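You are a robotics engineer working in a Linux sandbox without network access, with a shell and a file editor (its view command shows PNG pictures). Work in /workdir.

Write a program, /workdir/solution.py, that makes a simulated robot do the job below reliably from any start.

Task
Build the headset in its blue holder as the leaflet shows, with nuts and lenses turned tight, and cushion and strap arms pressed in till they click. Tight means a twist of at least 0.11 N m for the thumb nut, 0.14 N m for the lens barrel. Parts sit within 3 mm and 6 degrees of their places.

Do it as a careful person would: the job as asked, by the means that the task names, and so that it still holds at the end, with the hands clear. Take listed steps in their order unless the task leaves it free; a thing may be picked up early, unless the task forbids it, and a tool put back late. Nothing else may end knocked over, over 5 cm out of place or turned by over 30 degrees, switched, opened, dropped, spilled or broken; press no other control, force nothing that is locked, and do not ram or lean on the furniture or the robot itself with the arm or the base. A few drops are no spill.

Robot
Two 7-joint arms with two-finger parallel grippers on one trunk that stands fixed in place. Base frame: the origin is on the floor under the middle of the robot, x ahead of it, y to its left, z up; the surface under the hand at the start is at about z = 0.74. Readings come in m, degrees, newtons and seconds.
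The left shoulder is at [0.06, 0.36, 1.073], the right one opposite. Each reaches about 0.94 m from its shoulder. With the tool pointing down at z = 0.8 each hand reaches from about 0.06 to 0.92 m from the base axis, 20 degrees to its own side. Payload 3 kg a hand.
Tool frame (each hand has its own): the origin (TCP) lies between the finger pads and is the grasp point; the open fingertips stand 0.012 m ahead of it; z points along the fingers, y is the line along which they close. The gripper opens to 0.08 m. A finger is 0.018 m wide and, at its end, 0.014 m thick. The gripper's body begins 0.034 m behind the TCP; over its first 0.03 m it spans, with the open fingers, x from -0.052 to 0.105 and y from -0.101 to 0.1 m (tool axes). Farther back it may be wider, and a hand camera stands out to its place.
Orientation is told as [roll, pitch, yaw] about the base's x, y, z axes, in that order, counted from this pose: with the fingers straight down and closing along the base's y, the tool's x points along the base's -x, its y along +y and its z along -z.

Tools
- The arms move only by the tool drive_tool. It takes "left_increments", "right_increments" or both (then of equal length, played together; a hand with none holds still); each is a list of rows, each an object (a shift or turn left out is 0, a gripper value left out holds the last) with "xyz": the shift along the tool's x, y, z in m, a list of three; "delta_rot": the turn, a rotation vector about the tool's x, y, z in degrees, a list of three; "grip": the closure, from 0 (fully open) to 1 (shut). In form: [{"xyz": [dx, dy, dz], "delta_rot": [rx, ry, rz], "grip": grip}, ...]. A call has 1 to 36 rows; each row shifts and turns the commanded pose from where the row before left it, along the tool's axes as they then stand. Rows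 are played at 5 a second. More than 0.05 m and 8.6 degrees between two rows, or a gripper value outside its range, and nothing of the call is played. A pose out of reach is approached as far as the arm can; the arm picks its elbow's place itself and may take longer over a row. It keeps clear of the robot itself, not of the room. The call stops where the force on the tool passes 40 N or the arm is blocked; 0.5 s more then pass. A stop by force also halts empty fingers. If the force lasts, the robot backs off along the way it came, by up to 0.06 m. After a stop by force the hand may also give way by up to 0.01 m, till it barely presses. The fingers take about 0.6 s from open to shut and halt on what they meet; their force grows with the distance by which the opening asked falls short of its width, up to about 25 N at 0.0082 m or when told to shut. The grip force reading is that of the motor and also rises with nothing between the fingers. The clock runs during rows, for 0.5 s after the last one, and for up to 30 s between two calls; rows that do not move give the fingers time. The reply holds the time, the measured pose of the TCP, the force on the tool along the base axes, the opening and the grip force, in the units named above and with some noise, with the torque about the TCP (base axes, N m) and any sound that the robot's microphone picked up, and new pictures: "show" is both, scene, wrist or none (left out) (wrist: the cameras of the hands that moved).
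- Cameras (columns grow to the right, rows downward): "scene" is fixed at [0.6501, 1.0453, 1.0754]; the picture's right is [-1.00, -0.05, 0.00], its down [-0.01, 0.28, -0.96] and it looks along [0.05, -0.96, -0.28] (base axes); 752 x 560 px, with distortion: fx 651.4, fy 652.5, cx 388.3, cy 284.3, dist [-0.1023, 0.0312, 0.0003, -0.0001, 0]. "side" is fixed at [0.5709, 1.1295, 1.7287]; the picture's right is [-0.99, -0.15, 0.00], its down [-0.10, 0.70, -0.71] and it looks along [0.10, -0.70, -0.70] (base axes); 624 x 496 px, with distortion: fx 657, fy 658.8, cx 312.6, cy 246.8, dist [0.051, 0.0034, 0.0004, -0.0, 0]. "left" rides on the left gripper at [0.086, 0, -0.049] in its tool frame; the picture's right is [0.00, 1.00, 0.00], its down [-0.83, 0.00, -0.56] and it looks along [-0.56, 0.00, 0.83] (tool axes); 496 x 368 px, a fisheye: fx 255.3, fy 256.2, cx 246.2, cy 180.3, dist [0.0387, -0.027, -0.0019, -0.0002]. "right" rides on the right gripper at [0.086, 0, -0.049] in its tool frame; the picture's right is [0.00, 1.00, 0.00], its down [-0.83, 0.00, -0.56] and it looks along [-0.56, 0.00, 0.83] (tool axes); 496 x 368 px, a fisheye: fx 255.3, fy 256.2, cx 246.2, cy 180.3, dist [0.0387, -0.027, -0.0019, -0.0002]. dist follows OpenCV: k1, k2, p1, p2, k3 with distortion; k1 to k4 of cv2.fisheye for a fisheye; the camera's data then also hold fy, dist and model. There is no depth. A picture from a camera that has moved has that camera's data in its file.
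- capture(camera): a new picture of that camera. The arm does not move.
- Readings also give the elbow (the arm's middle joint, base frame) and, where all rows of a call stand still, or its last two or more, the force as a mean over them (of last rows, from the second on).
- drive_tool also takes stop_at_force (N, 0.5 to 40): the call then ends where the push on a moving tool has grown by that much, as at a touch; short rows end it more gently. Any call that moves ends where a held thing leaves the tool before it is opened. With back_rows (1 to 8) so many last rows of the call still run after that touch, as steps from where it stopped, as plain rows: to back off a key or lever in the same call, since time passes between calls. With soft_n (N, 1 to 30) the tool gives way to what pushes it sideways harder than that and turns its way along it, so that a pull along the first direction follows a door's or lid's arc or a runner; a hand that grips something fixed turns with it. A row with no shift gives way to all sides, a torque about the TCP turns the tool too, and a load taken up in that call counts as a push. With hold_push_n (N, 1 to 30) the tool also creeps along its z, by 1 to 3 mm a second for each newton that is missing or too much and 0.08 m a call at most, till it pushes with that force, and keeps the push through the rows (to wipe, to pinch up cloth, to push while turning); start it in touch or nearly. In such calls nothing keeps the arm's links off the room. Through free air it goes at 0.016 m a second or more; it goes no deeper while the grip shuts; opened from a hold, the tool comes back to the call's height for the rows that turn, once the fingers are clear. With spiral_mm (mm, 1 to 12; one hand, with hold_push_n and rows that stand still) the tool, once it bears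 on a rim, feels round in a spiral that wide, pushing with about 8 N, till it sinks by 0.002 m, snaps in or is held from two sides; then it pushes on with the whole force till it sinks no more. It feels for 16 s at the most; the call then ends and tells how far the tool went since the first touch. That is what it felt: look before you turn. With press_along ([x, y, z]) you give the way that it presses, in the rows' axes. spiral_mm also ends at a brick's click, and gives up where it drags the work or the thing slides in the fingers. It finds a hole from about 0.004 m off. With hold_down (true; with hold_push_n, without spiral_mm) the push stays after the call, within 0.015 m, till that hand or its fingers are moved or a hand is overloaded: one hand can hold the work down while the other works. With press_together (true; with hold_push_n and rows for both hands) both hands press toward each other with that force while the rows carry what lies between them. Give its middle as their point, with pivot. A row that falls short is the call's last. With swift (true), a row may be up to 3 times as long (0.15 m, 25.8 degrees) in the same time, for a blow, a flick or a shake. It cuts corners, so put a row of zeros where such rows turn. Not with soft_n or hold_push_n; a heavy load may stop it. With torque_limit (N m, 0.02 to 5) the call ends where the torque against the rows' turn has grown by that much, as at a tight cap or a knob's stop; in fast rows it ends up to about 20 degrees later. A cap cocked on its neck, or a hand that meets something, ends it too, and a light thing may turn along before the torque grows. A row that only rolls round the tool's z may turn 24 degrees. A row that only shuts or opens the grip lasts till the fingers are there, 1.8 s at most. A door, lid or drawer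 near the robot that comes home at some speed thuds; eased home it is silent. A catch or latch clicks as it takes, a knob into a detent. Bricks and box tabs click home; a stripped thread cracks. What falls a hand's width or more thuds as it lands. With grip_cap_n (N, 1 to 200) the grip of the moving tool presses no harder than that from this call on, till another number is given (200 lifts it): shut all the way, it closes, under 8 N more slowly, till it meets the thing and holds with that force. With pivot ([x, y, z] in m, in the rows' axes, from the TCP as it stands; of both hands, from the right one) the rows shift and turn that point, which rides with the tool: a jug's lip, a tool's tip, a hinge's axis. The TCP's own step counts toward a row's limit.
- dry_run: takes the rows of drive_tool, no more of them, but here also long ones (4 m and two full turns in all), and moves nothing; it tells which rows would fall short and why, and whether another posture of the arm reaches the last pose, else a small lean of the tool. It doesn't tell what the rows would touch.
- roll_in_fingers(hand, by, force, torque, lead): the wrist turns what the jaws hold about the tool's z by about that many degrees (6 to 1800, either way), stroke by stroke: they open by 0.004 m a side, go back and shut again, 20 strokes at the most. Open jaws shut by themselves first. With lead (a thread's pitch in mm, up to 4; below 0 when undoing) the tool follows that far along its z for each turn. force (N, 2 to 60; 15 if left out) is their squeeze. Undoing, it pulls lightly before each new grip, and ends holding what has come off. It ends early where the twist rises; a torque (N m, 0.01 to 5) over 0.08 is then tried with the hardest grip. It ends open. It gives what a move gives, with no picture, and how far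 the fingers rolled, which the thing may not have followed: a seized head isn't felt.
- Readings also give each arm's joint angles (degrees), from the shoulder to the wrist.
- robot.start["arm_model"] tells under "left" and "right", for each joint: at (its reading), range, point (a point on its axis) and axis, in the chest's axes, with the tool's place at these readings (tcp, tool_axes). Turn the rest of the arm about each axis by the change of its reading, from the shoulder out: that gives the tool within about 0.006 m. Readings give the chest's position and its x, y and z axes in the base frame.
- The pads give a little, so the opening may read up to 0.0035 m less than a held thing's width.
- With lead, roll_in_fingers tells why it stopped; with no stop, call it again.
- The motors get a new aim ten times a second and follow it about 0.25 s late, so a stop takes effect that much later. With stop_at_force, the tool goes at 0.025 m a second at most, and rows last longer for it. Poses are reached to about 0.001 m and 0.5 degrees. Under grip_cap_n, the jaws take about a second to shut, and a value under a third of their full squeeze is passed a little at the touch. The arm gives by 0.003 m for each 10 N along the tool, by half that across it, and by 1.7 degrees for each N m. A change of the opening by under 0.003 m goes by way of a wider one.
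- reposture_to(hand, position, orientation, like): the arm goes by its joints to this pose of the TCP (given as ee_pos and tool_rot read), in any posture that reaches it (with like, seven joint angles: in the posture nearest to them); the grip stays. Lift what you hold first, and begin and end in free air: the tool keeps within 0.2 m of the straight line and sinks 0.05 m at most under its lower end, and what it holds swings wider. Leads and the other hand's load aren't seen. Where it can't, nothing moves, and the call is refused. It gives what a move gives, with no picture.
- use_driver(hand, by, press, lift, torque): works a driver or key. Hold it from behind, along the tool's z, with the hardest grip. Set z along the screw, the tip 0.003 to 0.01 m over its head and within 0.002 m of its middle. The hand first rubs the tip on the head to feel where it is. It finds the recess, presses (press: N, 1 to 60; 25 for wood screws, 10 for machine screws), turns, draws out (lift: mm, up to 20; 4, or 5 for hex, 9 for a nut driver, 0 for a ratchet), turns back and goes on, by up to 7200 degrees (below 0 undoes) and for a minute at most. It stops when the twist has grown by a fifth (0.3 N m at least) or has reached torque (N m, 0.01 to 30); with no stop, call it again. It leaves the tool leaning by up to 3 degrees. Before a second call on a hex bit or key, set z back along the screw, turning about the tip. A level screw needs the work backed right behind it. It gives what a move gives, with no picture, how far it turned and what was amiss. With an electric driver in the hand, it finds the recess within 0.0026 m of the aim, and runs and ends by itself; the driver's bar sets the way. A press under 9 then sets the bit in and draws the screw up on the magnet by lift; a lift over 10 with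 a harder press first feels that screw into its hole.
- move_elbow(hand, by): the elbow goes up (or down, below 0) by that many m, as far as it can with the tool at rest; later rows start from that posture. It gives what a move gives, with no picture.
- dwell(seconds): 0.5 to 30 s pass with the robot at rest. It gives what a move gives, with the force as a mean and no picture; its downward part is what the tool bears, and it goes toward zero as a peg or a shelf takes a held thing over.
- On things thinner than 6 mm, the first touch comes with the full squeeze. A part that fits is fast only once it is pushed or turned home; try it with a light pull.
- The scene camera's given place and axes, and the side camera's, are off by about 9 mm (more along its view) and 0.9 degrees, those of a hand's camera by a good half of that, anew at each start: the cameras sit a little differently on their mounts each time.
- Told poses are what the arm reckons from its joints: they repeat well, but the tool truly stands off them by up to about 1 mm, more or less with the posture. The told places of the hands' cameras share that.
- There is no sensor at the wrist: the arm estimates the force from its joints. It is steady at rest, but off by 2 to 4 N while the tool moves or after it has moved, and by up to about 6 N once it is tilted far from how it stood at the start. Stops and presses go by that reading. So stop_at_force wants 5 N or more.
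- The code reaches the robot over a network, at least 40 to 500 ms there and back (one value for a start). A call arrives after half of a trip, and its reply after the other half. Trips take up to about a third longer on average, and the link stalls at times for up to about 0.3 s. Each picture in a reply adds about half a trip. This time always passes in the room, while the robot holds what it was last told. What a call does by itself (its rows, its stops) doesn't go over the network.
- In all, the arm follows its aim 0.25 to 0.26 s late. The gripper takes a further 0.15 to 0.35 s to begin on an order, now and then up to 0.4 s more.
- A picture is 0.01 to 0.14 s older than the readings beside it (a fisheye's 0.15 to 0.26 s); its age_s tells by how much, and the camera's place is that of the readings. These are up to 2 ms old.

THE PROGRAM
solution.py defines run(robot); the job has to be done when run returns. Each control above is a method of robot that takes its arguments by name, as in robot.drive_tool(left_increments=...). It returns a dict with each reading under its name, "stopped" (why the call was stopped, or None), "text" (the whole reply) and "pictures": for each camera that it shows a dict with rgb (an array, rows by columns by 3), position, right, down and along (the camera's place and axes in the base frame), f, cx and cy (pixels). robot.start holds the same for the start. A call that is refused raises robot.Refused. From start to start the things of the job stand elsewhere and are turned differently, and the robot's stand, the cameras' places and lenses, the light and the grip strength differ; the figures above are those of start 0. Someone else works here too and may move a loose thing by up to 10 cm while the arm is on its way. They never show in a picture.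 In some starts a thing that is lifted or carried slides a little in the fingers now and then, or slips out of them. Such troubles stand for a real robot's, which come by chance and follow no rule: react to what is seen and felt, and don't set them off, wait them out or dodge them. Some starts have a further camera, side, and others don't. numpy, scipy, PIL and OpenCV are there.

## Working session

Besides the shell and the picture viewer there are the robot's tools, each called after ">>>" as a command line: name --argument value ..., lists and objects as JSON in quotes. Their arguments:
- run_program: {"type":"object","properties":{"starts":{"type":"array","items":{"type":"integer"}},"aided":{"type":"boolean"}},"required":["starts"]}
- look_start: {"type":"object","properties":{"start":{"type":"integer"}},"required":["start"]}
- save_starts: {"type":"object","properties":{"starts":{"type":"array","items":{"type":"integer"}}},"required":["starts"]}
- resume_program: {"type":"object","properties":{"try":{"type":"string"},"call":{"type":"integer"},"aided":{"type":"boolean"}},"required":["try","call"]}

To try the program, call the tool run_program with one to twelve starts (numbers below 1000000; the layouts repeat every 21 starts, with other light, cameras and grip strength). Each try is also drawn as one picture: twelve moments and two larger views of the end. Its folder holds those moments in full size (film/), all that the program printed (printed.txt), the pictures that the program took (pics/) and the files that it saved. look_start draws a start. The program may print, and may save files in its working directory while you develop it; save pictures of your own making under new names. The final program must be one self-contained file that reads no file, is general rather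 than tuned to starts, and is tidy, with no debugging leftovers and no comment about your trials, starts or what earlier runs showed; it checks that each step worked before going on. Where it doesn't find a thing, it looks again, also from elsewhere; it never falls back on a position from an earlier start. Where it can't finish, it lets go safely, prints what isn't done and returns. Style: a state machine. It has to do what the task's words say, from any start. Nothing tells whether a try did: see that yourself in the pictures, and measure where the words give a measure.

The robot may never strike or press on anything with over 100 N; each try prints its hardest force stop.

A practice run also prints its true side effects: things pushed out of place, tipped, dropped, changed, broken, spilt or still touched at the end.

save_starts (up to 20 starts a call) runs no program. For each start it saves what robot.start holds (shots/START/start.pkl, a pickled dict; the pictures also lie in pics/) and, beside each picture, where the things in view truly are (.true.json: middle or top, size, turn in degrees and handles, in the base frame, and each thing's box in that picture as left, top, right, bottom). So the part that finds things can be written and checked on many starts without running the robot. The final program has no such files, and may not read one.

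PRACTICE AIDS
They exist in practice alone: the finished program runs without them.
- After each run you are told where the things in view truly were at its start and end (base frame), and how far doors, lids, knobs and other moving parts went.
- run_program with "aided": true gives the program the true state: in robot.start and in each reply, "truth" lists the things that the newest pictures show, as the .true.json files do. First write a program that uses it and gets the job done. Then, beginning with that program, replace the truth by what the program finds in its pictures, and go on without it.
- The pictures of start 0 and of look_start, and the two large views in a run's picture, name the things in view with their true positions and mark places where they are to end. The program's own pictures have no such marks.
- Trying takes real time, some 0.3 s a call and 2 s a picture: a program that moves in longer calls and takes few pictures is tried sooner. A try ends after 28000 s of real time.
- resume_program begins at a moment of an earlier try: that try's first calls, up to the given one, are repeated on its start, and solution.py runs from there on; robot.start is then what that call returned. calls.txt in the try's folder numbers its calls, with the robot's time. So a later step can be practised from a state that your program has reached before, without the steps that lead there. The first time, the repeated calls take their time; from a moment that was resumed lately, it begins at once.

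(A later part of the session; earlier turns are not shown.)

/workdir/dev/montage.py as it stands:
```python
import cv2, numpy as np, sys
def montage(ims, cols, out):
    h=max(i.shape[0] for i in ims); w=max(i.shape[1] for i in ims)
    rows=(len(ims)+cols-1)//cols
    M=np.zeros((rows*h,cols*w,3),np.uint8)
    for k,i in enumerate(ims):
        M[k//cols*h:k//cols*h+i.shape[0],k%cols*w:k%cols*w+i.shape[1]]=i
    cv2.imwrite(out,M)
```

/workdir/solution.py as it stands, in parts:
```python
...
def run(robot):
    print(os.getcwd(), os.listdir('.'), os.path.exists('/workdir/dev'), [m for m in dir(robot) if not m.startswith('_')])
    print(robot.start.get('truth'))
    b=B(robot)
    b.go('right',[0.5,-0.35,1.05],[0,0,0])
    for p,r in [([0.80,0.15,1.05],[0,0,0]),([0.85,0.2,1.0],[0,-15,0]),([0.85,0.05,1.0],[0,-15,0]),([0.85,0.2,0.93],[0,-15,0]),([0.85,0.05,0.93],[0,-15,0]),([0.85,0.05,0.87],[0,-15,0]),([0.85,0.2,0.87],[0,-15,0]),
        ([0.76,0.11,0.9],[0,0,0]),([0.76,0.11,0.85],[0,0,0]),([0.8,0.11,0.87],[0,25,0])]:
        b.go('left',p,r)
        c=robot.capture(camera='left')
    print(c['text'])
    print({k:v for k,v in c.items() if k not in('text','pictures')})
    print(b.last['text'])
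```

>>> run_program --starts '[0]' --aided true

```text
start 0: the program ran to its end; ended at 21 s after 21 calls; force stops 0; side effects: none; picture: runs/004_start0/film.png
truly, at the start (base frame, m): main board middle [0.671, 0.337, 0.746], turned -103.0 degrees; flat battery middle [0.632, 0.207, 0.745], turned -32.0 degrees; cooling fan middle [0.72, 0.484, 0.745], turned -41.0 degrees; screen carrier middle [0.821, 0.398, 0.749], turned -97.0 degrees; visor housing middle [0.836, -0.136, 0.757], turned -90.0 degrees; camera module middle [0.576, 0.368, 0.748], turned -146.0 degrees; eye screen middle [0.867, 0.177, 0.745], turned 85.0 degrees; camera module middle [0.529, 0.146, 0.748], turned 84.0 degrees; eye screen middle [0.804, 0.543, 0.745], turned 172.0 degrees; thumb nut middle [0.613, -0.008, 0.748], turned 79.0 degrees; lens barrel middle [0.573, -0.287, 0.751], turned 104.0 degrees; strap arm middle [0.569, 0.094, 0.745], turned 93.0 degrees; thumb nut middle [0.835, 0.025, 0.749], turned -104.0 degrees; lens barrel middle [0.748, -0.367, 0.751], turned -144.0 degrees; strap arm middle [0.67, 0.033, 0.745], turned -85.0 degrees; face cushion middle [0.7, -0.175, 0.767], turned -92.0 degrees
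truly, at the end (base frame, m): main board middle [0.671, 0.337, 0.746], turned -103.0 degrees; flat battery middle [0.632, 0.207, 0.745], turned -32.0 degrees; cooling fan middle [0.72, 0.484, 0.745], turned -41.0 degrees; screen carrier middle [0.821, 0.398, 0.749], turned -97.0 degrees; visor housing middle [0.836, -0.136, 0.757], turned -90.0 degrees; camera module middle [0.576, 0.368, 0.748], turned -146.0 degrees; eye screen middle [0.867, 0.177, 0.745], turned 85.0 degrees; camera module middle [0.529, 0.146, 0.748], turned 84.0 degrees; eye screen middle [0.804, 0.543, 0.745], turned 172.0 degrees; thumb nut middle [0.613, -0.008, 0.748], turned 79.0 degrees; lens barrel middle [0.573, -0.287, 0.751], turned 104.0 degrees; strap arm middle [0.569, 0.094, 0.745], turned 93.0 degrees; thumb nut middle [0.835, 0.025, 0.749], turned -104.0 degrees; lens barrel middle [0.748, -0.367, 0.751], turned -144.0 degrees; strap arm middle [0.67, 0.033, 0.745], turned -85.0 degrees; face cushion middle [0.7, -0.175, 0.767], turned -92.0 degrees
 0.096, 0.034], 'yaw': -90.0, 'tilt': 0, 'foot_top_z': [0.74, 0.774]}, {'name': 'camera module', 'centre': [0.576, 0.368, 0.748], 'size': [0.016, 0.016, 0.016], 'yaw': -146.0, 'tilt': 0, 'foot_top_z': [0.74, 0.756]}, {'name': 'eye screen', 'centre': [0.867, 0.177, 0.745], 'size': [0.044, 0.044, 0.009], 'yaw': 85.0, 'tilt': 0, 'foot_top_z': [0.74, 0.749]}, {'name': 'camera module', 'centre': [0.529, 0.146, 0.748], 'size': [0.016, 0.016, 0.016], 'yaw': 84.0, 'tilt': 0, 'foot_top_z': [0.74, 0.756]}, {'name': 'eye screen', 'centre': [0.804, 0.543, 0.745], 'size': [0.044, 0.044, 0.009], 'yaw': 172.0, 'tilt': 0, 'foot_top_z': [0.74, 0.749]}, {'name': 'thumb nut', 'centre': [0.613, -0.008, 0.748], 'size': [0.016, 0.016, 0.017], 'yaw': 79.0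, 'tilt': 0, 'foot_top_z': [0.74, 0.757]}, {'name': 'lens barrel', 'centre': [0.573, -0.287, 0.751], 'size': [0.05, 0.05, 0.022], 'yaw': 104.0, 'tilt': 0, 'foot_top_z': [0.74, 0.761]}, {'name': 'strap arm', 'centre': [0.569, 0.094, 0.745], 'size': [0.011, 0.025, 0.119], 'yaw': 93.0, 'tilt': 90, 'foot_top_z': [0.74, 0.751]}, {'name': 'thumb nut', 'centre': [0.835, 0.025, 0.749], 'size': [0.016, 0.016, 0.017], 'yaw': -104.0, 'tilt': 5, 'foot_top_z': [0.74, 0.758]}, {'name': 'lens barrel', 'centre': [0.748, -0.367, 0.751], 'size': [0.05, 0.05, 0.022], 'yaw': -144.0, 'tilt': 0, 'foot_top_z': [0.74, 0.761]}, {'name': 'strap arm', 'centre': [0.67, 0.033, 0.745], 'size': [0.011, 0.025, 0.119], 'yaw': -85.0, 'tilt': 90, 'foot_top_z': [0.74, 0.751]}, {'name': 'face cushion', 'centre': [0.7, -0.175, 0.767], 'size': [0.184, 0.096, 0.054], 'yaw': -92.0, 'tilt': 0, 'foot_top_z': [0.74, 0.794]}]}
t: 20.3
left_ee_pos: [0.7797, 0.1102, 0.8595]
left_tool_rot: [0.1, 12.7, 0.3]
left_ft_force: [-0.7, 0.9, 0.4]
left_torque: [-0.06, 0.04, -0.05]
left_width: 0.0799
left_grasp_force: 0.1
left_joint angles: [16.7, 72.9, 4.5, 30.4, -0.3, 88.9, 18.8]
left_elbow: [0.3711, 0.2601, 1.0871]
left hand out of reach, approached as far as the arm can: row 3 (row 3: the arm is stretched; short by 0.011 m and 6.0 degrees)
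right_ee_pos: [0.5002, -0.3495, 1.0501]
right_tool_rot: [0.1, 0.0, -0.1]
right_ft_force: [-1.8, -1.7, 0.5]
right_torque: [0.17, -0.2, 0.07]
right_width: 0.0799
right_grasp_force: 0.1
right_joint angles: [10.0, -17.2, -8.4, 140.4, -2.9, 56.7, 3.7]
right_elbow: [0.0472, -0.375, 1.3992]
left joints allow a turn about the tool's z of: [230.0, -100.0]
chest position: [0.0, 0.0001, 1.0728]
chest axes: [[1.0, 0.0, 0.0], [0.0, 1.0, 0.0], [0.0, 0.0, 1.0]]
```

```bash
cd /workdir; ls -R runs/004_start0 | head -60; cut -c1-300 runs/004_start0/printed.txt | head -20; cat runs/004_start0/calls.txt | cut -c1-200 | head
```

```text
runs/004_start0:
calls.txt
film
film.png
pics
printed.txt
solution.py

runs/004_start0/film:
00_0s.png
01_0s.png
02_6s.png
03_6s.png
04_6s.png
05_12s.png
06_12s.png
07_17s.png
08_17s.png
09_17s.png
10_21s.png
11_21s.png

runs/004_start0/pics:
000_left.json
000_left.png
000_right.json
000_right.png
000_scene.json
000_scene.png
000_side.json
000_side.png
003_left.json
003_left.png
006_left.json
006_left.png
008_left.json
008_left.png
010_left.json
010_left.png
013_left.json
013_left.png
015_left.json
015_left.png
017_left.json
017_left.png
020_left.json
020_left.png
022_left.json
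022_left.png
024_left.json
024_left.png
/workdir/runs/004_start0 ['.link', 'solution.py', 'printed.txt', 'pics'] True ['Refused', 'start']
[{'name': 'main board', 'centre': [0.671, 0.337, 0.746], 'size': [0.16, 0.056, 0.013], 'yaw': -103.0, 'tilt': 0, 'foot_top_z': [0.74, 0.753]}, {'name': 'flat battery', 'centre': [0.632, 0.207, 0.745], 'size': [0.048, 0.036, 0.01], 'yaw': -32.0, 'tilt': 0, 'foot_top_z': [0.74, 0.75]}, {'name': 'cooli
right [0.5, -0.35, 1.05] [0, 0, 0] -> [0.4999, -0.3503, 1.0498] [0.2, 0.0, -0.1] None 2.0 [10.1, -17.3, -8.6, 140.5, -2.8, 56.6, 3.5]
left [0.8, 0.15, 1.05] [0, 0, 0] -> [0.7998, 0.1502, 1.0495] [0.0, 0.1, -0.1] None 4.7 [12.2, 48.1, 7.1, 49.3, -5.3, 82.9, 17.6]
left [0.85, 0.2, 1.0] [0, -15, 0] -> [0.8502, 0.2009, 1.0002] [0.2, -14.8, -0.1] None 6.2 [8.8, 44.9, 4.9, 66.1, -8.1, 54.8, 15.6]
left [0.85, 0.05, 1.0] [0, -15, 0] -> [0.8486, 0.0496, 1.0004] [-0.2, -15.3, 0.2] None 8.3 [21.6, 66.0, 3.7, 28.4, -9.6, 71.6, 24.8]
left [0.85, 0.2, 0.93] [0, -15, 0] -> [0.8515, 0.1997, 0.9306] [-0.3, -15.3, 0.2] None 10.3 [11.5, 48.9, 0.6, 69.6, -4.4, 46.5, 14.6]
left [0.85, 0.05, 0.93] [0, -15, 0] -> [0.8502, 0.0513, 0.9293] [0.4, -14.7, -0.2] None 12.0 [22.6, 65.9, -0.3, 38.7, -6.4, 62.0, 24.6]
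left [0.85, 0.05, 0.87] [0, -15, 0] -> [0.8495, 0.0489, 0.8707] [-0.2, -15.2, -0.1] None 13.4 [22.6, 69.1, -0.3, 41.7, -6.3, 55.2, 25.3]
left [0.85, 0.2, 0.87] [0, -15, 0] -> [0.8501, 0.2004, 0.8693] [0.3, -14.6, 0.1] None 15.3 [11.7, 54.1, 0.3, 69.5, -5.1, 42.3, 15.3]
left [0.76, 0.11, 0.9] [0, 0, 0] -> [0.7594, 0.1106, 0.9001] [-0.1, -0.2, -0.1] None 17.1 [17.2, 45.4, 3.3, 76.1, -2.7, 58.4, 20.8]
left [0.76, 0.11, 0.85] [0, 0, 0] -> [0.7601, 0.109, 0.8501] [-0.2, -0.2, -0.2] None 18.5 [17.4, 49.9, 3.2, 75.8, -2.8, 54.2, 20.9]
left [0.8, 0.11, 0.87] [0, 25, 0] -> [0.7797, 0.1102, 0.8595] [0.1, 12.7, 0.3] None 20.3 [16.7, 72.9, 4.5, 30.4, -0.3, 88.9, 18.8]
taken
{'stopped': None, 'taken': '', 'truth': [{'name': 'main board', 'centre': [0.671, 0.337, 0.746], 'size': [0.16, 0.056, 0.013], 'yaw': -103.0, 'tilt': 0, 'foot_top_z': [0.74, 0.753]}, {'name': 'flat battery', 'centre': [0.632, 0.207, 0.745], 'size': [0.048, 0.036, 0.01], 'yaw': -32.0, 'tilt': 0, 'foo
t: 20.3
left_ee_pos: [0.7797, 0.1102, 0.8595]
left_tool_rot: [0.1, 12.7, 0.3]
left_ft_force: [-0.7, 0.9, 0.4]
left_torque: [-0.06, 0.04, -0.05]
1 2.0 s drive_tool
2 4.7 s drive_tool
3 4.9 s capture
4 6.2 s drive_tool
5 6.4 s capture
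6 8.3 s drive_tool
7 8.5 s capture
8 10.3 s drive_tool
9 10.4 s capture
10 12.0 s drive_tool
```

```bash
cd /workdir; cat > dev/show.py <<'E'
import sys,cv2,numpy as np
sys.path.insert(0,'/workdir/dev')
from montage import montage
# usage: show.py out cols scale files...
out,cols,sc=sys.argv[1],int(sys.argv[2]),float(sys.argv[3])
ims=[]
for f in sys.argv[4:]:
    crop=None
    if '@' in f: f,c=f.split('@'); crop=list(map(int,c.split(',')))
    im=cv2.imread(f)
    if crop: im=im[crop[1]:crop[3],crop[0]:crop[2]]
    im=cv2.resize(im,None,fx=sc,fy=sc,interpolation=cv2.INTER_CUBIC if sc>1 else cv2.INTER_AREA)
    cv2.putText(im,f.split('/')[-1][:-4],(3,12),0,0.45,(0,0,255),1)
    ims.append(im)
montage(ims,cols,out)
E
P=runs/004_start0/pics; python3 dev/show.py v/a.png 2 2 $P/010_left.png $P/013_left.png $P/015_left.png $P/017_left.png;  python3 dev/show.py v/b.png 2 2 $P/003_left.png $P/020_left.png $P/022_left.png $P/024_left.png
```

```text
(no output)
```

View /workdir/v/a.png

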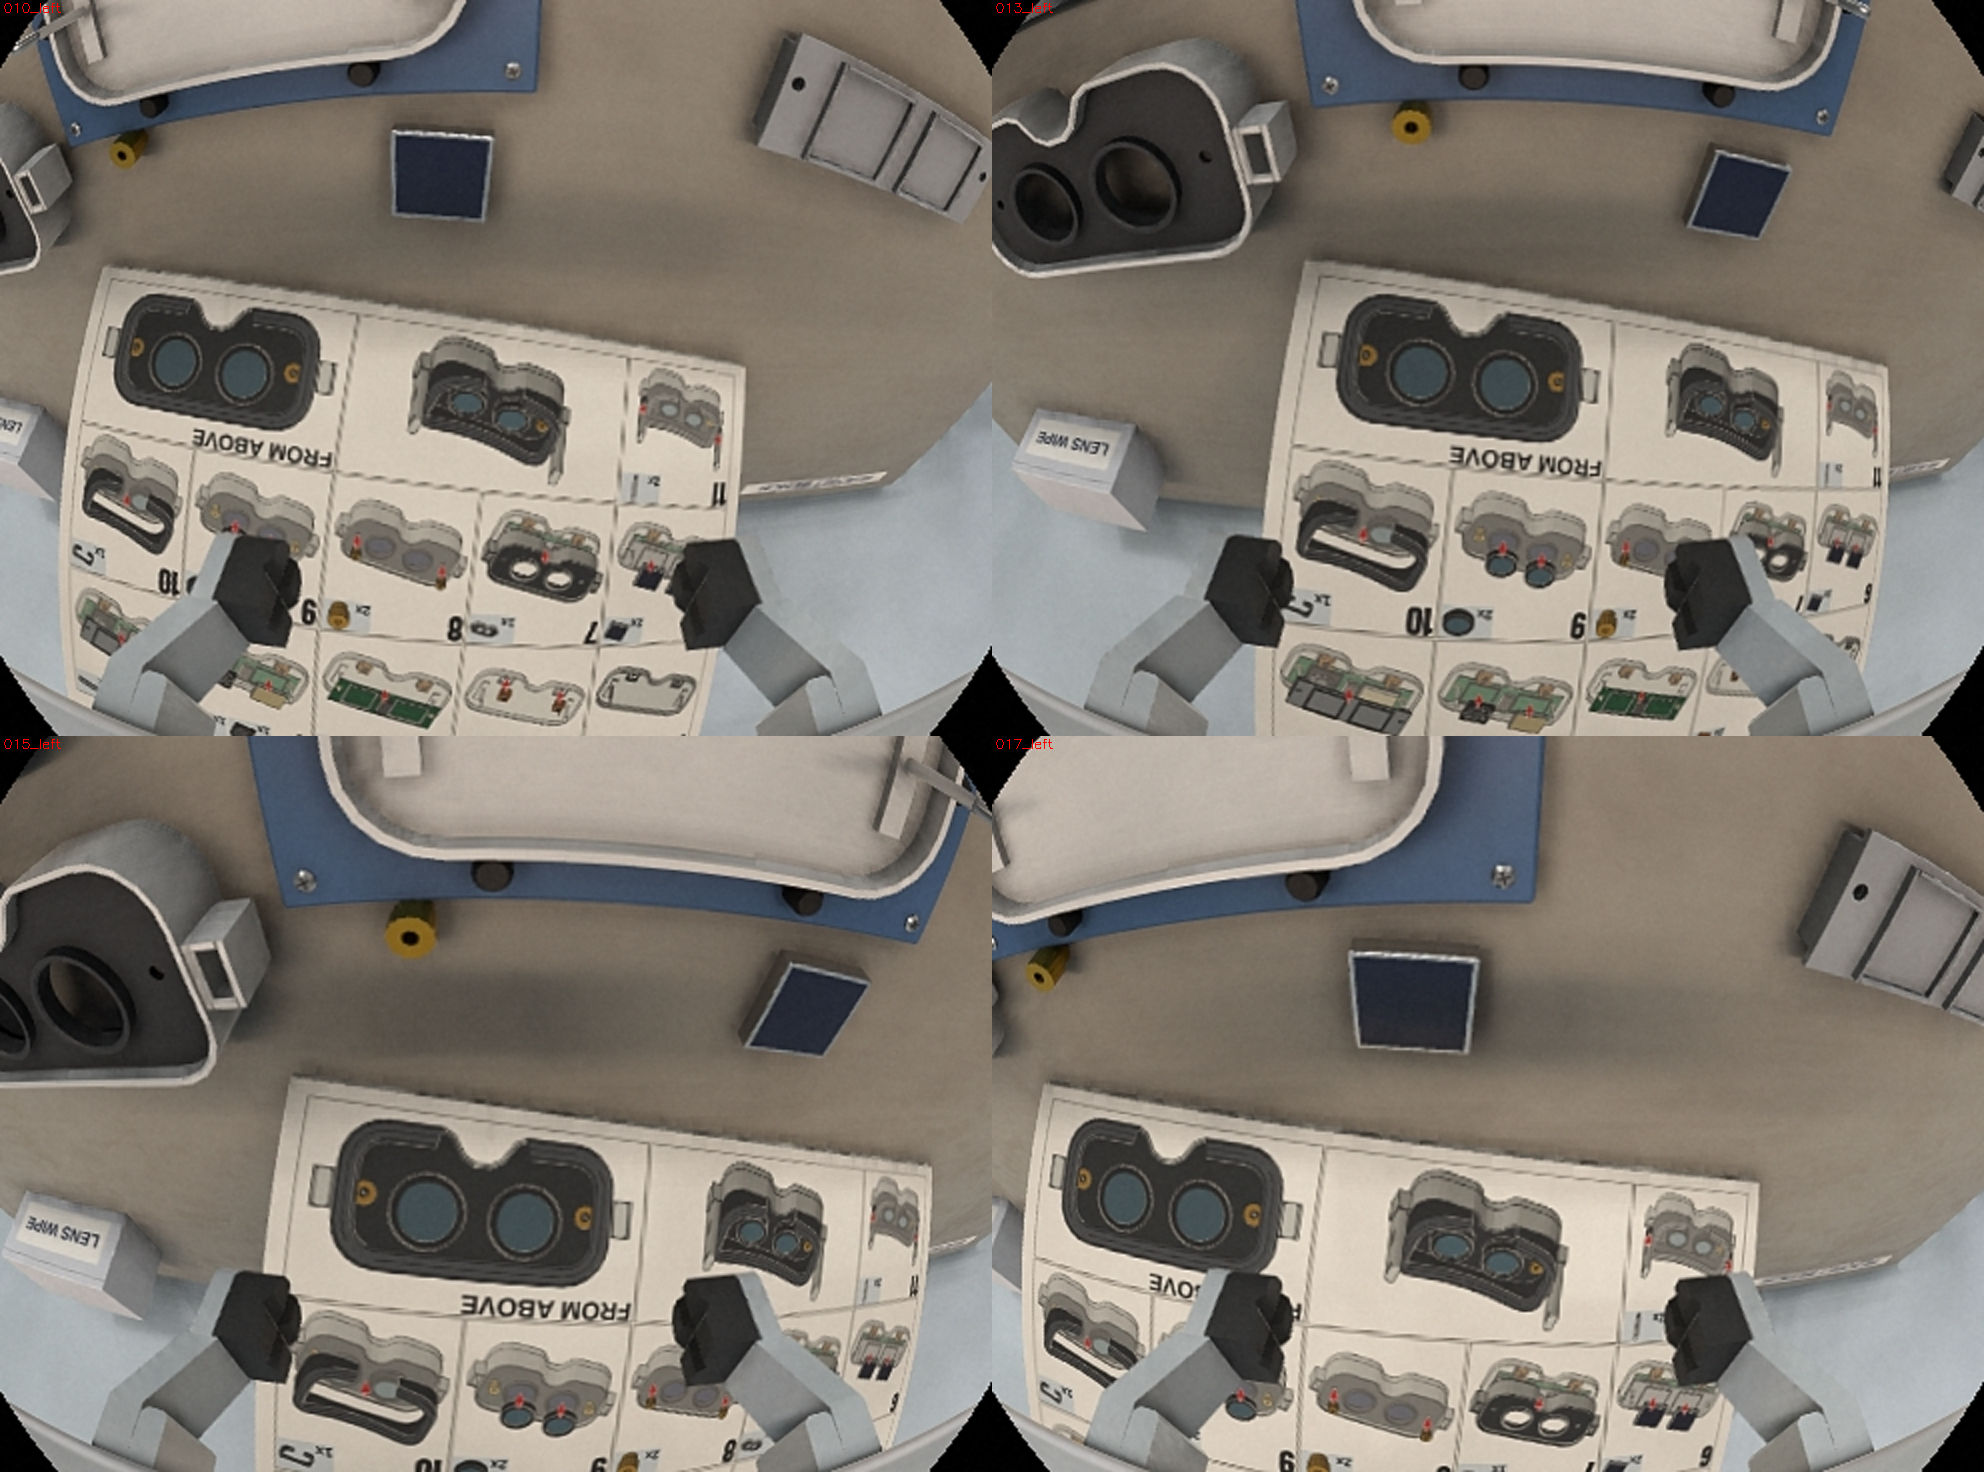

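View /workdir/v/b.png

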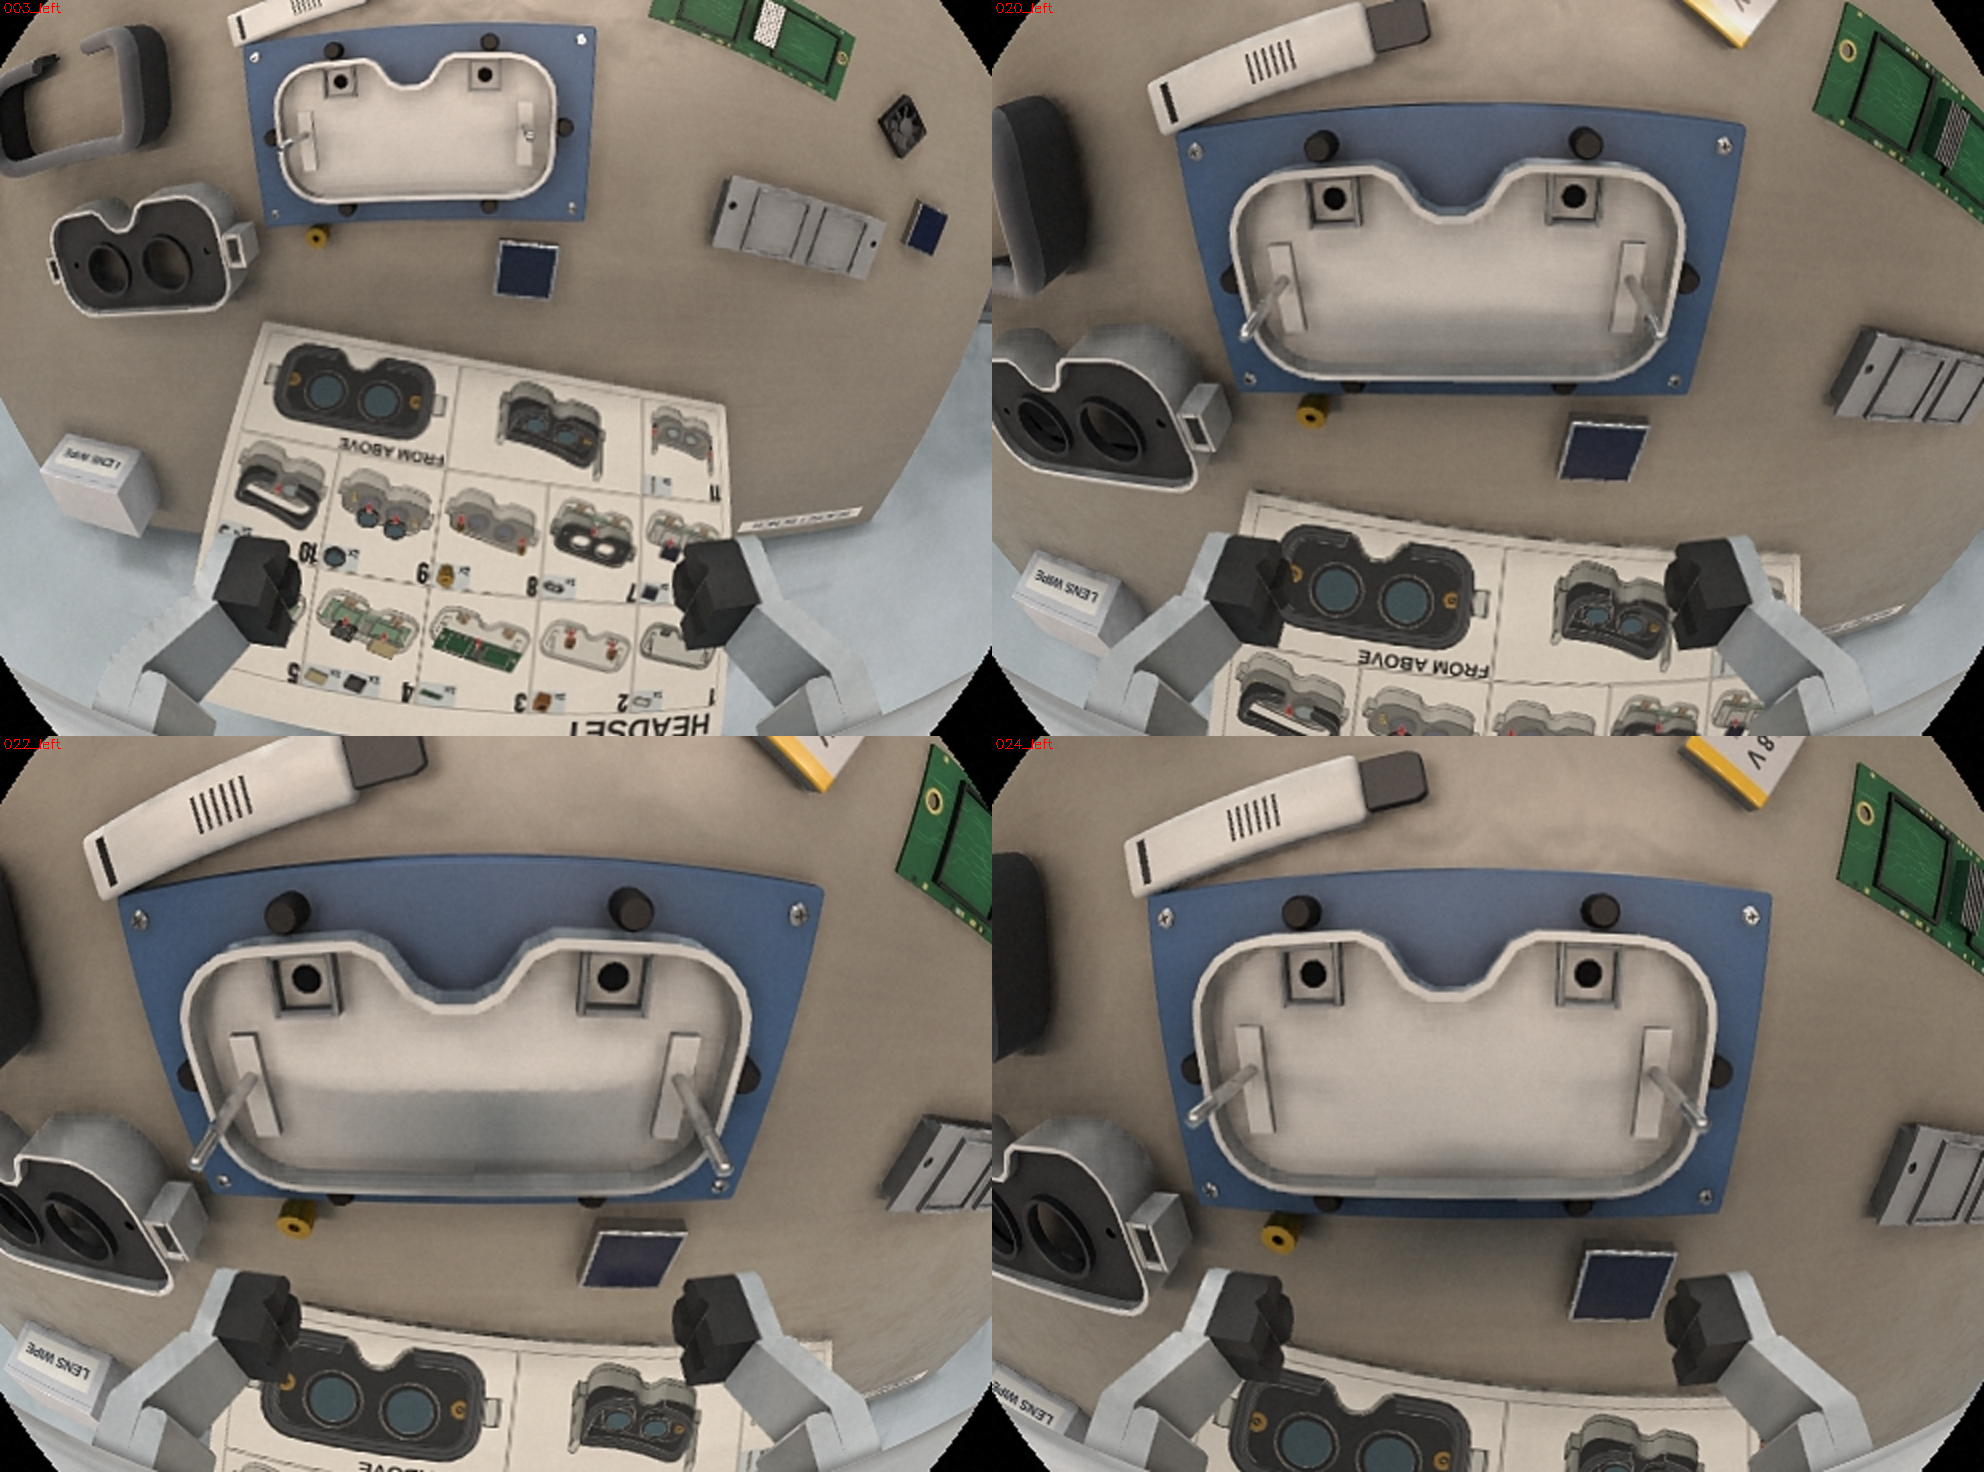

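```bash
cd /workdir; cat > dev/common.py <<'E'
import json,pickle,glob,cv2
import numpy as np
def things(s):
    seen={}
    for f in sorted(glob.glob(f'/workdir/shots/{s}/pics/*.true.json')):
        for t in json.load(open(f))['things']: seen[(t['name'],tuple(t['centre']))]=t
    return list(seen.values())
def start(s): return pickle.load(open(f'/workdir/shots/{s}/start.pkl','rb'))
def loadpic(f):
    c=json.load(open(f[:-4]+'.json')); c={k:(np.array(v) if isinstance(v,list) else v) for k,v in c.items()}
    c['rgb']=cv2.imread(f)[:,:,::-1].copy(); return c
def project(c,P):
    P=np.asarray(P,float); R=np.stack([c['right'],c['down'],c['along']]); q=(P-c['position'])@R.T
    d=c['dist']
    if c['model']=='fisheye':
        r=np.hypot(q[...,0],q[...,1]); th=np.arctan2(r,q[...,2]); t2=th*th
        s=th*(1+t2*(d[0]+t2*(d[1]+t2*(d[2]+t2*d[3]))))/np.maximum(r,1e-12)
        x,y=q[...,0]*s,q[...,1]*s
    else:
        x,y=q[...,0]/q[...,2],q[...,1]/q[...,2]; r2=x*x+y*y; k=1+r2*(d[0]+r2*d[1]); x,y=x*k,y*k
    return np.stack([c['f']*x+c['cx'],c['fy']*y+c['cy']],-1)
def ortho(c,x0,x1,y0,y1,z,res):
    xs=np.arange(x1,x0,-res); ys=np.arange(y1,y0,-res)
    X,Y=np.meshgrid(xs,ys,indexing='ij'); uv=project(c,np.stack([X,Y,np.full_like(X,z)],-1)).astype(np.float32)
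    return cv2.remap(c['rgb'],uv[...,0],uv[...,1],cv2.INTER_CUBIC),X,Y
E
python3 -c "
import sys; sys.path.insert(0,'dev')
from common import *
for s in range(21):
    st=start(s); o=[]
    for cam in ['side','scene']:
        im,X,Y=ortho(st['pictures'][cam],0.4,1.1,-0.5,0.5,0.745,0.002)
        f=im.astype(float)+5; m=((f[...,2]/f[...,0]>1.5)&(f[...,1]/f[...,0]>1.2)&(f[...,2]>50)).astype(np.uint8)
        m=cv2.morphologyEx(m,cv2.MORPH_OPEN,np.ones((2,2),np.uint8))
        n,l,stt,_=cv2.connectedComponentsWithStats(cv2.dilate(m,np.ones((5,5),np.uint8)))
        if n<2: continue
        k=1+np.argmax(stt[1:,4]); p=np.stack([X[(l==k)&(m>0)],Y[(l==k)&(m>0)]],1).astype(np.float32)
        r=cv2.minAreaRect(p*1000); o.append(np.round([*r[0],*r[1],r[2]]).astype(int).tolist())
    far=[]
    for t in things(s):
        c=t['centre']; dl=np.hypot(c[0]-.06,c[1]-.36); dr=np.hypot(c[0]-.06,c[1]+.36)
        if min(dl,dr)>0.785: far.append((t['name'].split()[-1],c[0],c[1],t['yaw'],round(float(min(dl,dr)),3)))
    h=o[0]
    print(s,o[0],'dL %.2f dR %.2f'%(np.hypot(h[0]/1e3-.06,h[1]/1e3-.36),np.hypot(h[0]/1e3-.06,h[1]/1e3+.36)),far)
"
```

```text
0 [752, 190, 64, 128, 90] dL 0.71 dR 0.88 [('housing', 0.836, -0.136, -90.0, 0.808), ('screen', 0.867, 0.177, 85.0, 0.827), ('nut', 0.835, 0.025, -104.0, 0.844)]
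1 [757, 19, 141, 268, 3] dL 0.78 dR 0.79 [('carrier', 0.92, 0.334, -49.0, 0.86), ('housing', 0.901, -0.353, -21.0, 0.841)]
2 [768, 54, 236, 132, 90] dL 0.77 dR 0.82 [('carrier', 0.878, 0.144, -92.0, 0.846), ('housing', 0.916, -0.302, -148.0, 0.858), ('screen', 0.915, 0.343, 8.0, 0.855)]
3 [783, -52, 135, 240, 1] dL 0.83 dR 0.79 [('carrier', 0.879, 0.068, 91.0, 0.869), ('housing', 0.862, -0.34, -91.0, 0.802), ('screen', 0.897, 0.267, -108.0, 0.842)]
4 [751, -20, 152, 130, 90] dL 0.79 dR 0.77 [('carrier', 0.856, 0.316, -97.0, 0.797), ('housing', 0.889, -0.386, -96.0, 0.829), ('screen', 0.856, 0.037, 83.0, 0.859), ('screen', 0.846, 0.19, -170.0, 0.804)]
5 [773, 9, 230, 130, 90] dL 0.79 dR 0.80 [('housing', 0.848, -0.279, -86.0, 0.792), ('screen', 0.926, 0.264, -59.0, 0.871), ('nut', 0.836, -0.14, -37.0, 0.807)]
6 [761, 50, 134, 236, 0] dL 0.77 dR 0.81 [('module', 0.853, 0.425, -45.0, 0.796)]
7 [766, 48, 232, 132, 90] dL 0.77 dR 0.82 [('housing', 0.91, -0.32, 26.0, 0.851), ('barrel', 0.884, -0.035, 168.0, 0.886), ('nut', 0.872, -0.107, 121.0, 0.851)]
8 [755, 115, 130, 238, 0] dL 0.74 dR 0.84 [('carrier', 0.939, 0.378, 96.0, 0.879), ('housing', 0.851, -0.192, 99.0, 0.809)]
9 [755, 39, 239, 133, 89] dL 0.77 dR 0.80 [('housing', 0.845, -0.216, 108.0, 0.798), ('screen', 0.889, 0.198, 179.0, 0.845)]
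10 [757, -49, 238, 134, 90] dL 0.81 dR 0.76 [('carrier', 0.879, 0.313, 171.0, 0.82), ('housing', 0.907, -0.366, 173.0, 0.847)]
11 [755, 13, 242, 134, 90] dL 0.78 dR 0.79 [('carrier', 0.874, 0.374, -176.0, 0.814), ('housing', 0.858, -0.378, 2.0, 0.798), ('nut', 0.872, -0.061, -94.0, 0.865)]
12 [793, 50, 10, 43, 70] dL 0.80 dR 0.84 [('carrier', 0.89, 0.28, 27.0, 0.834), ('housing', 0.932, -0.403, 7.0, 0.873), ('module', 0.863, 0.042, -126.0, 0.864)]
13 [747, 41, 234, 134, 90] dL 0.76 dR 0.80 [('carrier', 0.878, 0.303, 98.0, 0.82), ('housing', 0.896, -0.307, 162.0, 0.838)]
14 [762, -37, 134, 234, 1] dL 0.81 dR 0.77 [('housing', 0.871, -0.331, -90.0, 0.812), ('module', 0.88, 0.133, -131.0, 0.851)]
15 [761, 43, 138, 238, 0] dL 0.77 dR 0.81 [('fan', 0.895, 0.106, 162.0, 0.873), ('carrier', 0.877, 0.29, 81.0, 0.82), ('housing', 0.849, -0.241, -91.0, 0.798)]
16 [753, 143, 235, 132, 89] dL 0.73 dR 0.86 [('battery', 0.873, 0.508, 179.0, 0.826), ('carrier', 0.941, 0.415, 180.0, 0.883)]
17 [750, 51, 234, 132, 90] dL 0.76 dR 0.80 [('carrier', 0.871, 0.289, -93.0, 0.814), ('housing', 0.831, -0.206, -85.0, 0.786)]
18 [761, 89, 234, 134, 90] dL 0.75 dR 0.83 [('carrier', 0.876, 0.446, -83.0, 0.821), ('housing', 0.839, -0.159, -88.0, 0.805), ('screen', 0.86, 0.147, -146.0, 0.828)]
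19 [774, -49, 234, 132, 90] dL 0.82 dR 0.78 [('carrier', 0.917, 0.275, -33.0, 0.861), ('housing', 0.912, -0.446, -108.0, 0.856), ('module', 0.85, 0.372, 35.0, 0.79)]
20 [738, -31, 234, 134, 89] dL 0.78 dR 0.75 [('battery', 0.877, 0.081, 22.0, 0.863), ('carrier', 0.858, 0.231, 75.0, 0.808), ('housing', 0.865, -0.278, -64.0, 0.809)]
```

```bash
cd /workdir
cat > dev/mo.py <<'E'
import numpy as np
from scipy.spatial.transform import Rotation as Rot
R0=np.diag([-1.,1.,-1.])
SH={'left':np.array([.06,.36,1.073]),'right':np.array([.06,-.36,1.073])}
def rpy(r): return Rot.from_euler('xyz',r,degrees=True).as_matrix()@R0
def rv(v): return Rot.from_rotvec(v).as_matrix()
def rz(a): return rv([0,0,np.radians(a)])
def split(R):
    z=R[:,2]; ax=np.cross([0,0,-1.],z); s=np.linalg.norm(ax)
    t=ax/s*np.arctan2(s,-z[2]) if s>1e-9 else np.zeros(3)
    Y=rv(t).T@R@R0.T
    return t,np.degrees(np.arctan2(Y[1,0],Y[0,0]))
def unwrap(h,p,yaw):
    az=np.degrees(np.arctan2(p[1]-SH[h][1],p[0]-SH[h][0])); mid=az+(-45 if h=='left' else 45)
    return mid+(yaw-mid+180)%360-180
def reach(h,p,R):
    z=R[:,2]; c=p-0.207*z; d=SH[h]-c; a=d@z; r=np.linalg.norm(d-a*z)
    return 0.719-np.hypot(a,r-0.088)
class B:
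    def __init__(s,robot):
        s.r=robot; s.last=robot.start; s.cmd={h:s.pose(h) for h in SH}
    def pose(s,h): return np.array(s.last[h+'_ee_pos']), rpy(s.last[h+'_tool_rot'])
    def go(s,h,p,R,grip=None,still=2,step=0.035,quiet=False,**k):
        p=np.array(p,float); p0,Ra=s.cmd[h]
        t0,y0=split(Ra); t1,y1=split(R); y0=unwrap(h,p0,y0); y1=unwrap(h,p,y1)
        n=int(max(1,np.ceil(np.linalg.norm(p-p0)/step),np.ceil((abs(y1-y0)+np.degrees(np.linalg.norm(t1-t0)))/8)))
        rows=[];Rc=Ra
        for i in range(1,n+1):
            Rn=rv(t0+(t1-t0)*i/n)@rz(y0+(y1-y0)*i/n)@R0
            d={'xyz':(Rc.T@(p-p0)/n).tolist(),'delta_rot':np.degrees(Rot.from_matrix(Rc.T@Rn).as_rotvec()).tolist()}
            if grip is not None: d['grip']=grip
            rows.append(d); Rc=Rn
        rows+=[{'xyz':[0,0,0]}]*still
        show=k.pop('show',None)
        while rows:
            kk=dict(k)
            if len(rows)<=36 and show: kk['show']=show
            s.last=s.r.drive_tool(**{h+'_increments':rows[:36]},**kk); rows=rows[36:]
            if s.last['stopped']: break
        s.cmd[h]=(p,R)
        pm,Rm=s.pose(h)
        if s.last['stopped'] or 'out of reach' in s.last['text']: s.cmd[h]=(pm,Rm)
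        if not quiet: print(h,np.round(p,4),'err',np.round((pm-p)*1e3,1),np.round(np.degrees(Rot.from_matrix(Rm@R.T).as_rotvec()),2),s.last['stopped'],'t',s.last['t'],'w',s.last[h+'_width'],'F',s.last[h+'_ft_force'],'q',np.round(s.last[h+'_joint angles']).astype(int).tolist(),'rm %.3f'%reach(h,p,R),[l for l in s.last['text'].split('\n') if ':' not in l[:28] and 'allow a turn' not in l])
        return s.last
CAM=np.array([.086,0,-.049]); ALONG=np.array([-.5626,0,.8267])
def view(P,yaw,pitch,D,off=0):
    """tool pose so the camera sees P at distance D; pitch>0 makes the camera look more straight down"""
    R=rz(yaw)@rv([0,np.radians(pitch),0])@R0
    a=rv([0,np.radians(off),0])@ALONG
    return np.array(P)-R@(CAM+D*a),R
E
cat > solution.py <<'E'
import sys; sys.path.insert(0,'/workdir/dev')
from mo import *
def run(robot):
    b=B(robot)
    T={}
    for t in robot.start['truth']: T.setdefault(t['name'],[]).append(t)
    b.go('right',[0.45,-0.4,1.05],R0)
    def orbit(h,P,D,views,zmin=0.82):
        for yaw,pitch in views:
            DD=D
            while True:
                p,R=view(P,yaw,pitch,DD,10)
                if p[2]>=zmin: break
                DD+=0.005
            if reach(h,p,R)<0.002: print('skip',yaw,pitch); continue
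            r=b.go(h,p,R,still=4,show='wrist')
    orbit('left',[0.755,0.09,0.76],0.19,[(0,0),(0,15),(50,10),(-50,10),(-100,15),(-140,25),(-180,34),(-180,15),(-100,0),(0,-15)],0.86)
    for n,D in [('main board',.14),('screen carrier',.14),('cooling fan',.12),('flat battery',.12),('eye screen',.12),('camera module',.11)]:
        t=max(T[n],key=lambda t:t['centre'][1]); print(n)
        P=np.array(t['centre'])
        b.go('left',b.cmd['left'][0]*[1,1,0]+[0,0,.88],b.cmd['left'][1])
        orbit('left',P,D,[(0,0),(0,25),(-90,0),(-180,30),(70,10)],0.80 if n!='flat battery' else 0.83)
    b.go('left',[0.45,0.4,1.05],R0)
    orbit('right',[0.755,0.09,0.76],0.19,[(0,0),(60,10),(110,15),(180,34)],0.86)
    for n,D in [('visor housing',.17),('face cushion',.17),('lens barrel',.12),('thumb nut',.11),('strap arm',.12)]:
        t=min(T[n],key=lambda t:t['centre'][0]); print(n)
        P=np.array(t['centre'])
        b.go('right',b.cmd['right'][0]*[1,1,0]+[0,0,.90],b.cmd['right'][1])
        orbit('right',P,D,[(0,0),(0,25),(90,0),(180,30),(-70,10)],0.83)
E
```

```text
(no output)
```

>>> run_program --starts '[0]' --aided true

```text
start 0: the program ran to its end; ended at 294 s after 77 calls; force stops 0; side effects: none; picture: runs/005_start0/film.png
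truly, at the start (base frame, m): main board middle [0.671, 0.337, 0.746], turned -103.0 degrees; flat battery middle [0.632, 0.207, 0.745], turned -32.0 degrees; cooling fan middle [0.72, 0.484, 0.745], turned -41.0 degrees; screen carrier middle [0.821, 0.398, 0.749], turned -97.0 degrees; visor housing middle [0.836, -0.136, 0.757], turned -90.0 degrees; camera module middle [0.576, 0.368, 0.748], turned -146.0 degrees; eye screen middle [0.867, 0.177, 0.745], turned 85.0 degrees; camera module middle [0.529, 0.146, 0.748], turned 84.0 degrees; eye screen middle [0.804, 0.543, 0.745], turned 172.0 degrees; thumb nut middle [0.613, -0.008, 0.748], turned 79.0 degrees; lens barrel middle [0.573, -0.287, 0.751], turned 104.0 degrees; strap arm middle [0.569, 0.094, 0.745], turned 93.0 degrees; thumb nut middle [0.835, 0.025, 0.749], turned -104.0 degrees; lens barrel middle [0.748, -0.367, 0.751], turned -144.0 degrees; strap arm middle [0.67, 0.033, 0.745], turned -85.0 degrees; face cushion middle [0.7, -0.175, 0.767], turned -92.0 degrees
truly, at the end (base frame, m): main board middle [0.645, 0.397, 0.746], turned -108.0 degrees; flat battery middle [0.632, 0.207, 0.745], turned -32.0 degrees; cooling fan middle [0.72, 0.484, 0.745], turned -41.0 degrees; screen carrier middle [0.821, 0.398, 0.749], turned -97.0 degrees; visor housing middle [0.836, -0.136, 0.757], turned -90.0 degrees; camera module middle [0.576, 0.368, 0.748], turned -146.0 degrees; eye screen middle [0.867, 0.177, 0.745], turned 85.0 degrees; camera module middle [0.529, 0.146, 0.748], turned 84.0 degrees; eye screen middle [0.804, 0.543, 0.745], turned 172.0 degrees; thumb nut middle [0.613, -0.008, 0.748], turned 79.0 degrees; lens barrel middle [0.573, -0.287, 0.751], turned 104.0 degrees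; strap arm middle [0.569, 0.094, 0.745], turned 93.0 degrees; thumb nut middle [0.835, 0.025, 0.749], turned -104.0 degrees; lens barrel middle [0.748, -0.367, 0.751], turned -144.0 degrees; strap arm middle [0.67, 0.033, 0.745], turned -85.0 degrees; face cushion middle [0.7, -0.175, 0.767], turned -92.0 degrees
287   0.8302] err [-0.7  1.  -0. ] [-0.09  0.1   0.24] None t 223.2 w 0.0799 F [-0.1, -2.1, -0.4] q [19, 38, -14, 98, 12, 70, -1] rm 0.135 []
right [ 0.573  -0.2605  0.8342] err [ 0.2  0.2 -0.5] [-0.1  0.1 -0. ] None t 227.7 w 0.0799 F [-1.0, -1.5, 0.3] q [11, 20, 0, 133, 0, 28, -79] rm 0.283 []
right [ 0.506  -0.287   0.8347] err [ 0.2  0.1 -0.9] [-0.17 -0.1  -0.1 ] None t 232.3 w 0.0799 F [-0.3, 0.1, 1.8] q [61, 28, -55, 158, -32, -29, -132] rm 0.427 []
right [ 0.5864 -0.3239  0.8332] err [-0.5  1.1 -0. ] [-0.09 -0.35  0.15] None t 241.7 w 0.0799 F [0.9, -0.3, 1.2] q [6, 21, -4, 129, 20, 34, 56] rm 0.267 []
thumb nut
right [ 0.5864 -0.3239  0.9   ] err [-0.3  1.  -0.1] [-0.09 -0.03  0.1 ] None t 243.3 w 0.0799 F [-1.0, -2.2, -0.8] q [8, 13, -5, 129, 16, 42, 60] rm 0.267 []
right [ 0.6395 -0.008   0.8312] err [-1.2  1.4 -0.2] [0.  0.1 0. ] None t 246.8 w 0.0799 F [-1.3, -1.2, 0.2] q [26, 40, 7, 96, -6, 44, 35] rm 0.128 []
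right [ 0.6724 -0.008   0.8322] err [-1.   1.4 -0.3] [ 0.  -0.1  0.3] None t 249.1 w 0.0799 F [-0.6, -4.0, 1.9] q [21, 64, 11, 52, 2, 87, 27] rm 0.017 []
right [0.613  0.0185 0.8312] err [-1.3  1.4 -0.1] [-0.2 -0.2  0.1] None t 253.7 w 0.0799 F [-0.6, -2.2, 0.5] q [15, 42, 22, 98, -22, 44, -42] rm 0.136 []
right [ 0.546  -0.008   0.8317] err [-1.   0.6 -0.4] [-0.09  0.1   0.35] None t 258.2 w 0.0799 F [0.5, 0.0, 2.2] q [23, 28, 11, 122, -81, 21, -74] rm 0.271 []
right [ 0.6264 -0.0449  0.8302] err [-1.4  1.7  0.4] [-0.12 -0.25  0.37] None t 267.7 w 0.0799 F [0.4, -1.7, 1.4] q [25, 36, 3, 106, 13, 38, 87] rm 0.162 []
strap arm
right [ 0.6264 -0.0449  0.9   ] err [-1.5  1.6  0.1] [-0.12 -0.25  0.37] None t 269.3 w 0.0799 F [-0.1, -2.1, 1.7] q [25, 28, 2, 106, 12, 45, 88] rm 0.163 []
right [0.5934 0.094  0.8328] err [-1.6  1.4  0. ] [ 0.  -0.2  0.2] None t 272.9 w 0.0799 F [1.5, -0.7, 0.9] q [32, 44, 10, 90, -10, 46, 46] rm 0.106 []
right [0.6285 0.094  0.8342] err [-2.3  0.9 -0. ] [-0.27 -0.3   0.13] None t 275.3 w 0.0799 F [-0.7, -1.8, 3.7] q [29, 70, 15, 40, 0, 90, 36] rm 0.003 []
right [0.569  0.1184 0.8328] err [-1.8  1.2 -0.6] [ 0.  -0.2  0.1] None t 279.9 w 0.0799 F [-0.1, -1.9, 2.8] q [22, 47, 26, 90, -26, 49, -32] rm 0.108 []
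right [0.5014 0.094  0.8337] err [-1.1  0.5 -0.5] [ 0.17 -0.4   0.2 ] None t 284.4 w 0.0799 F [0.3, 0.2, 1.2] q [28, 33, 19, 115, -75, 32, -71] rm 0.230 []
right [0.582  0.0582 0.832 ] err [-1.8  1.7 -0.7] [ 0.04 -0.4   0.33] None t 293.8 w 0.0799 F [-0.6, -0.5, 1.0] q [30, 38, 8, 102, 8, 37, 100] rm 0.147 []
```

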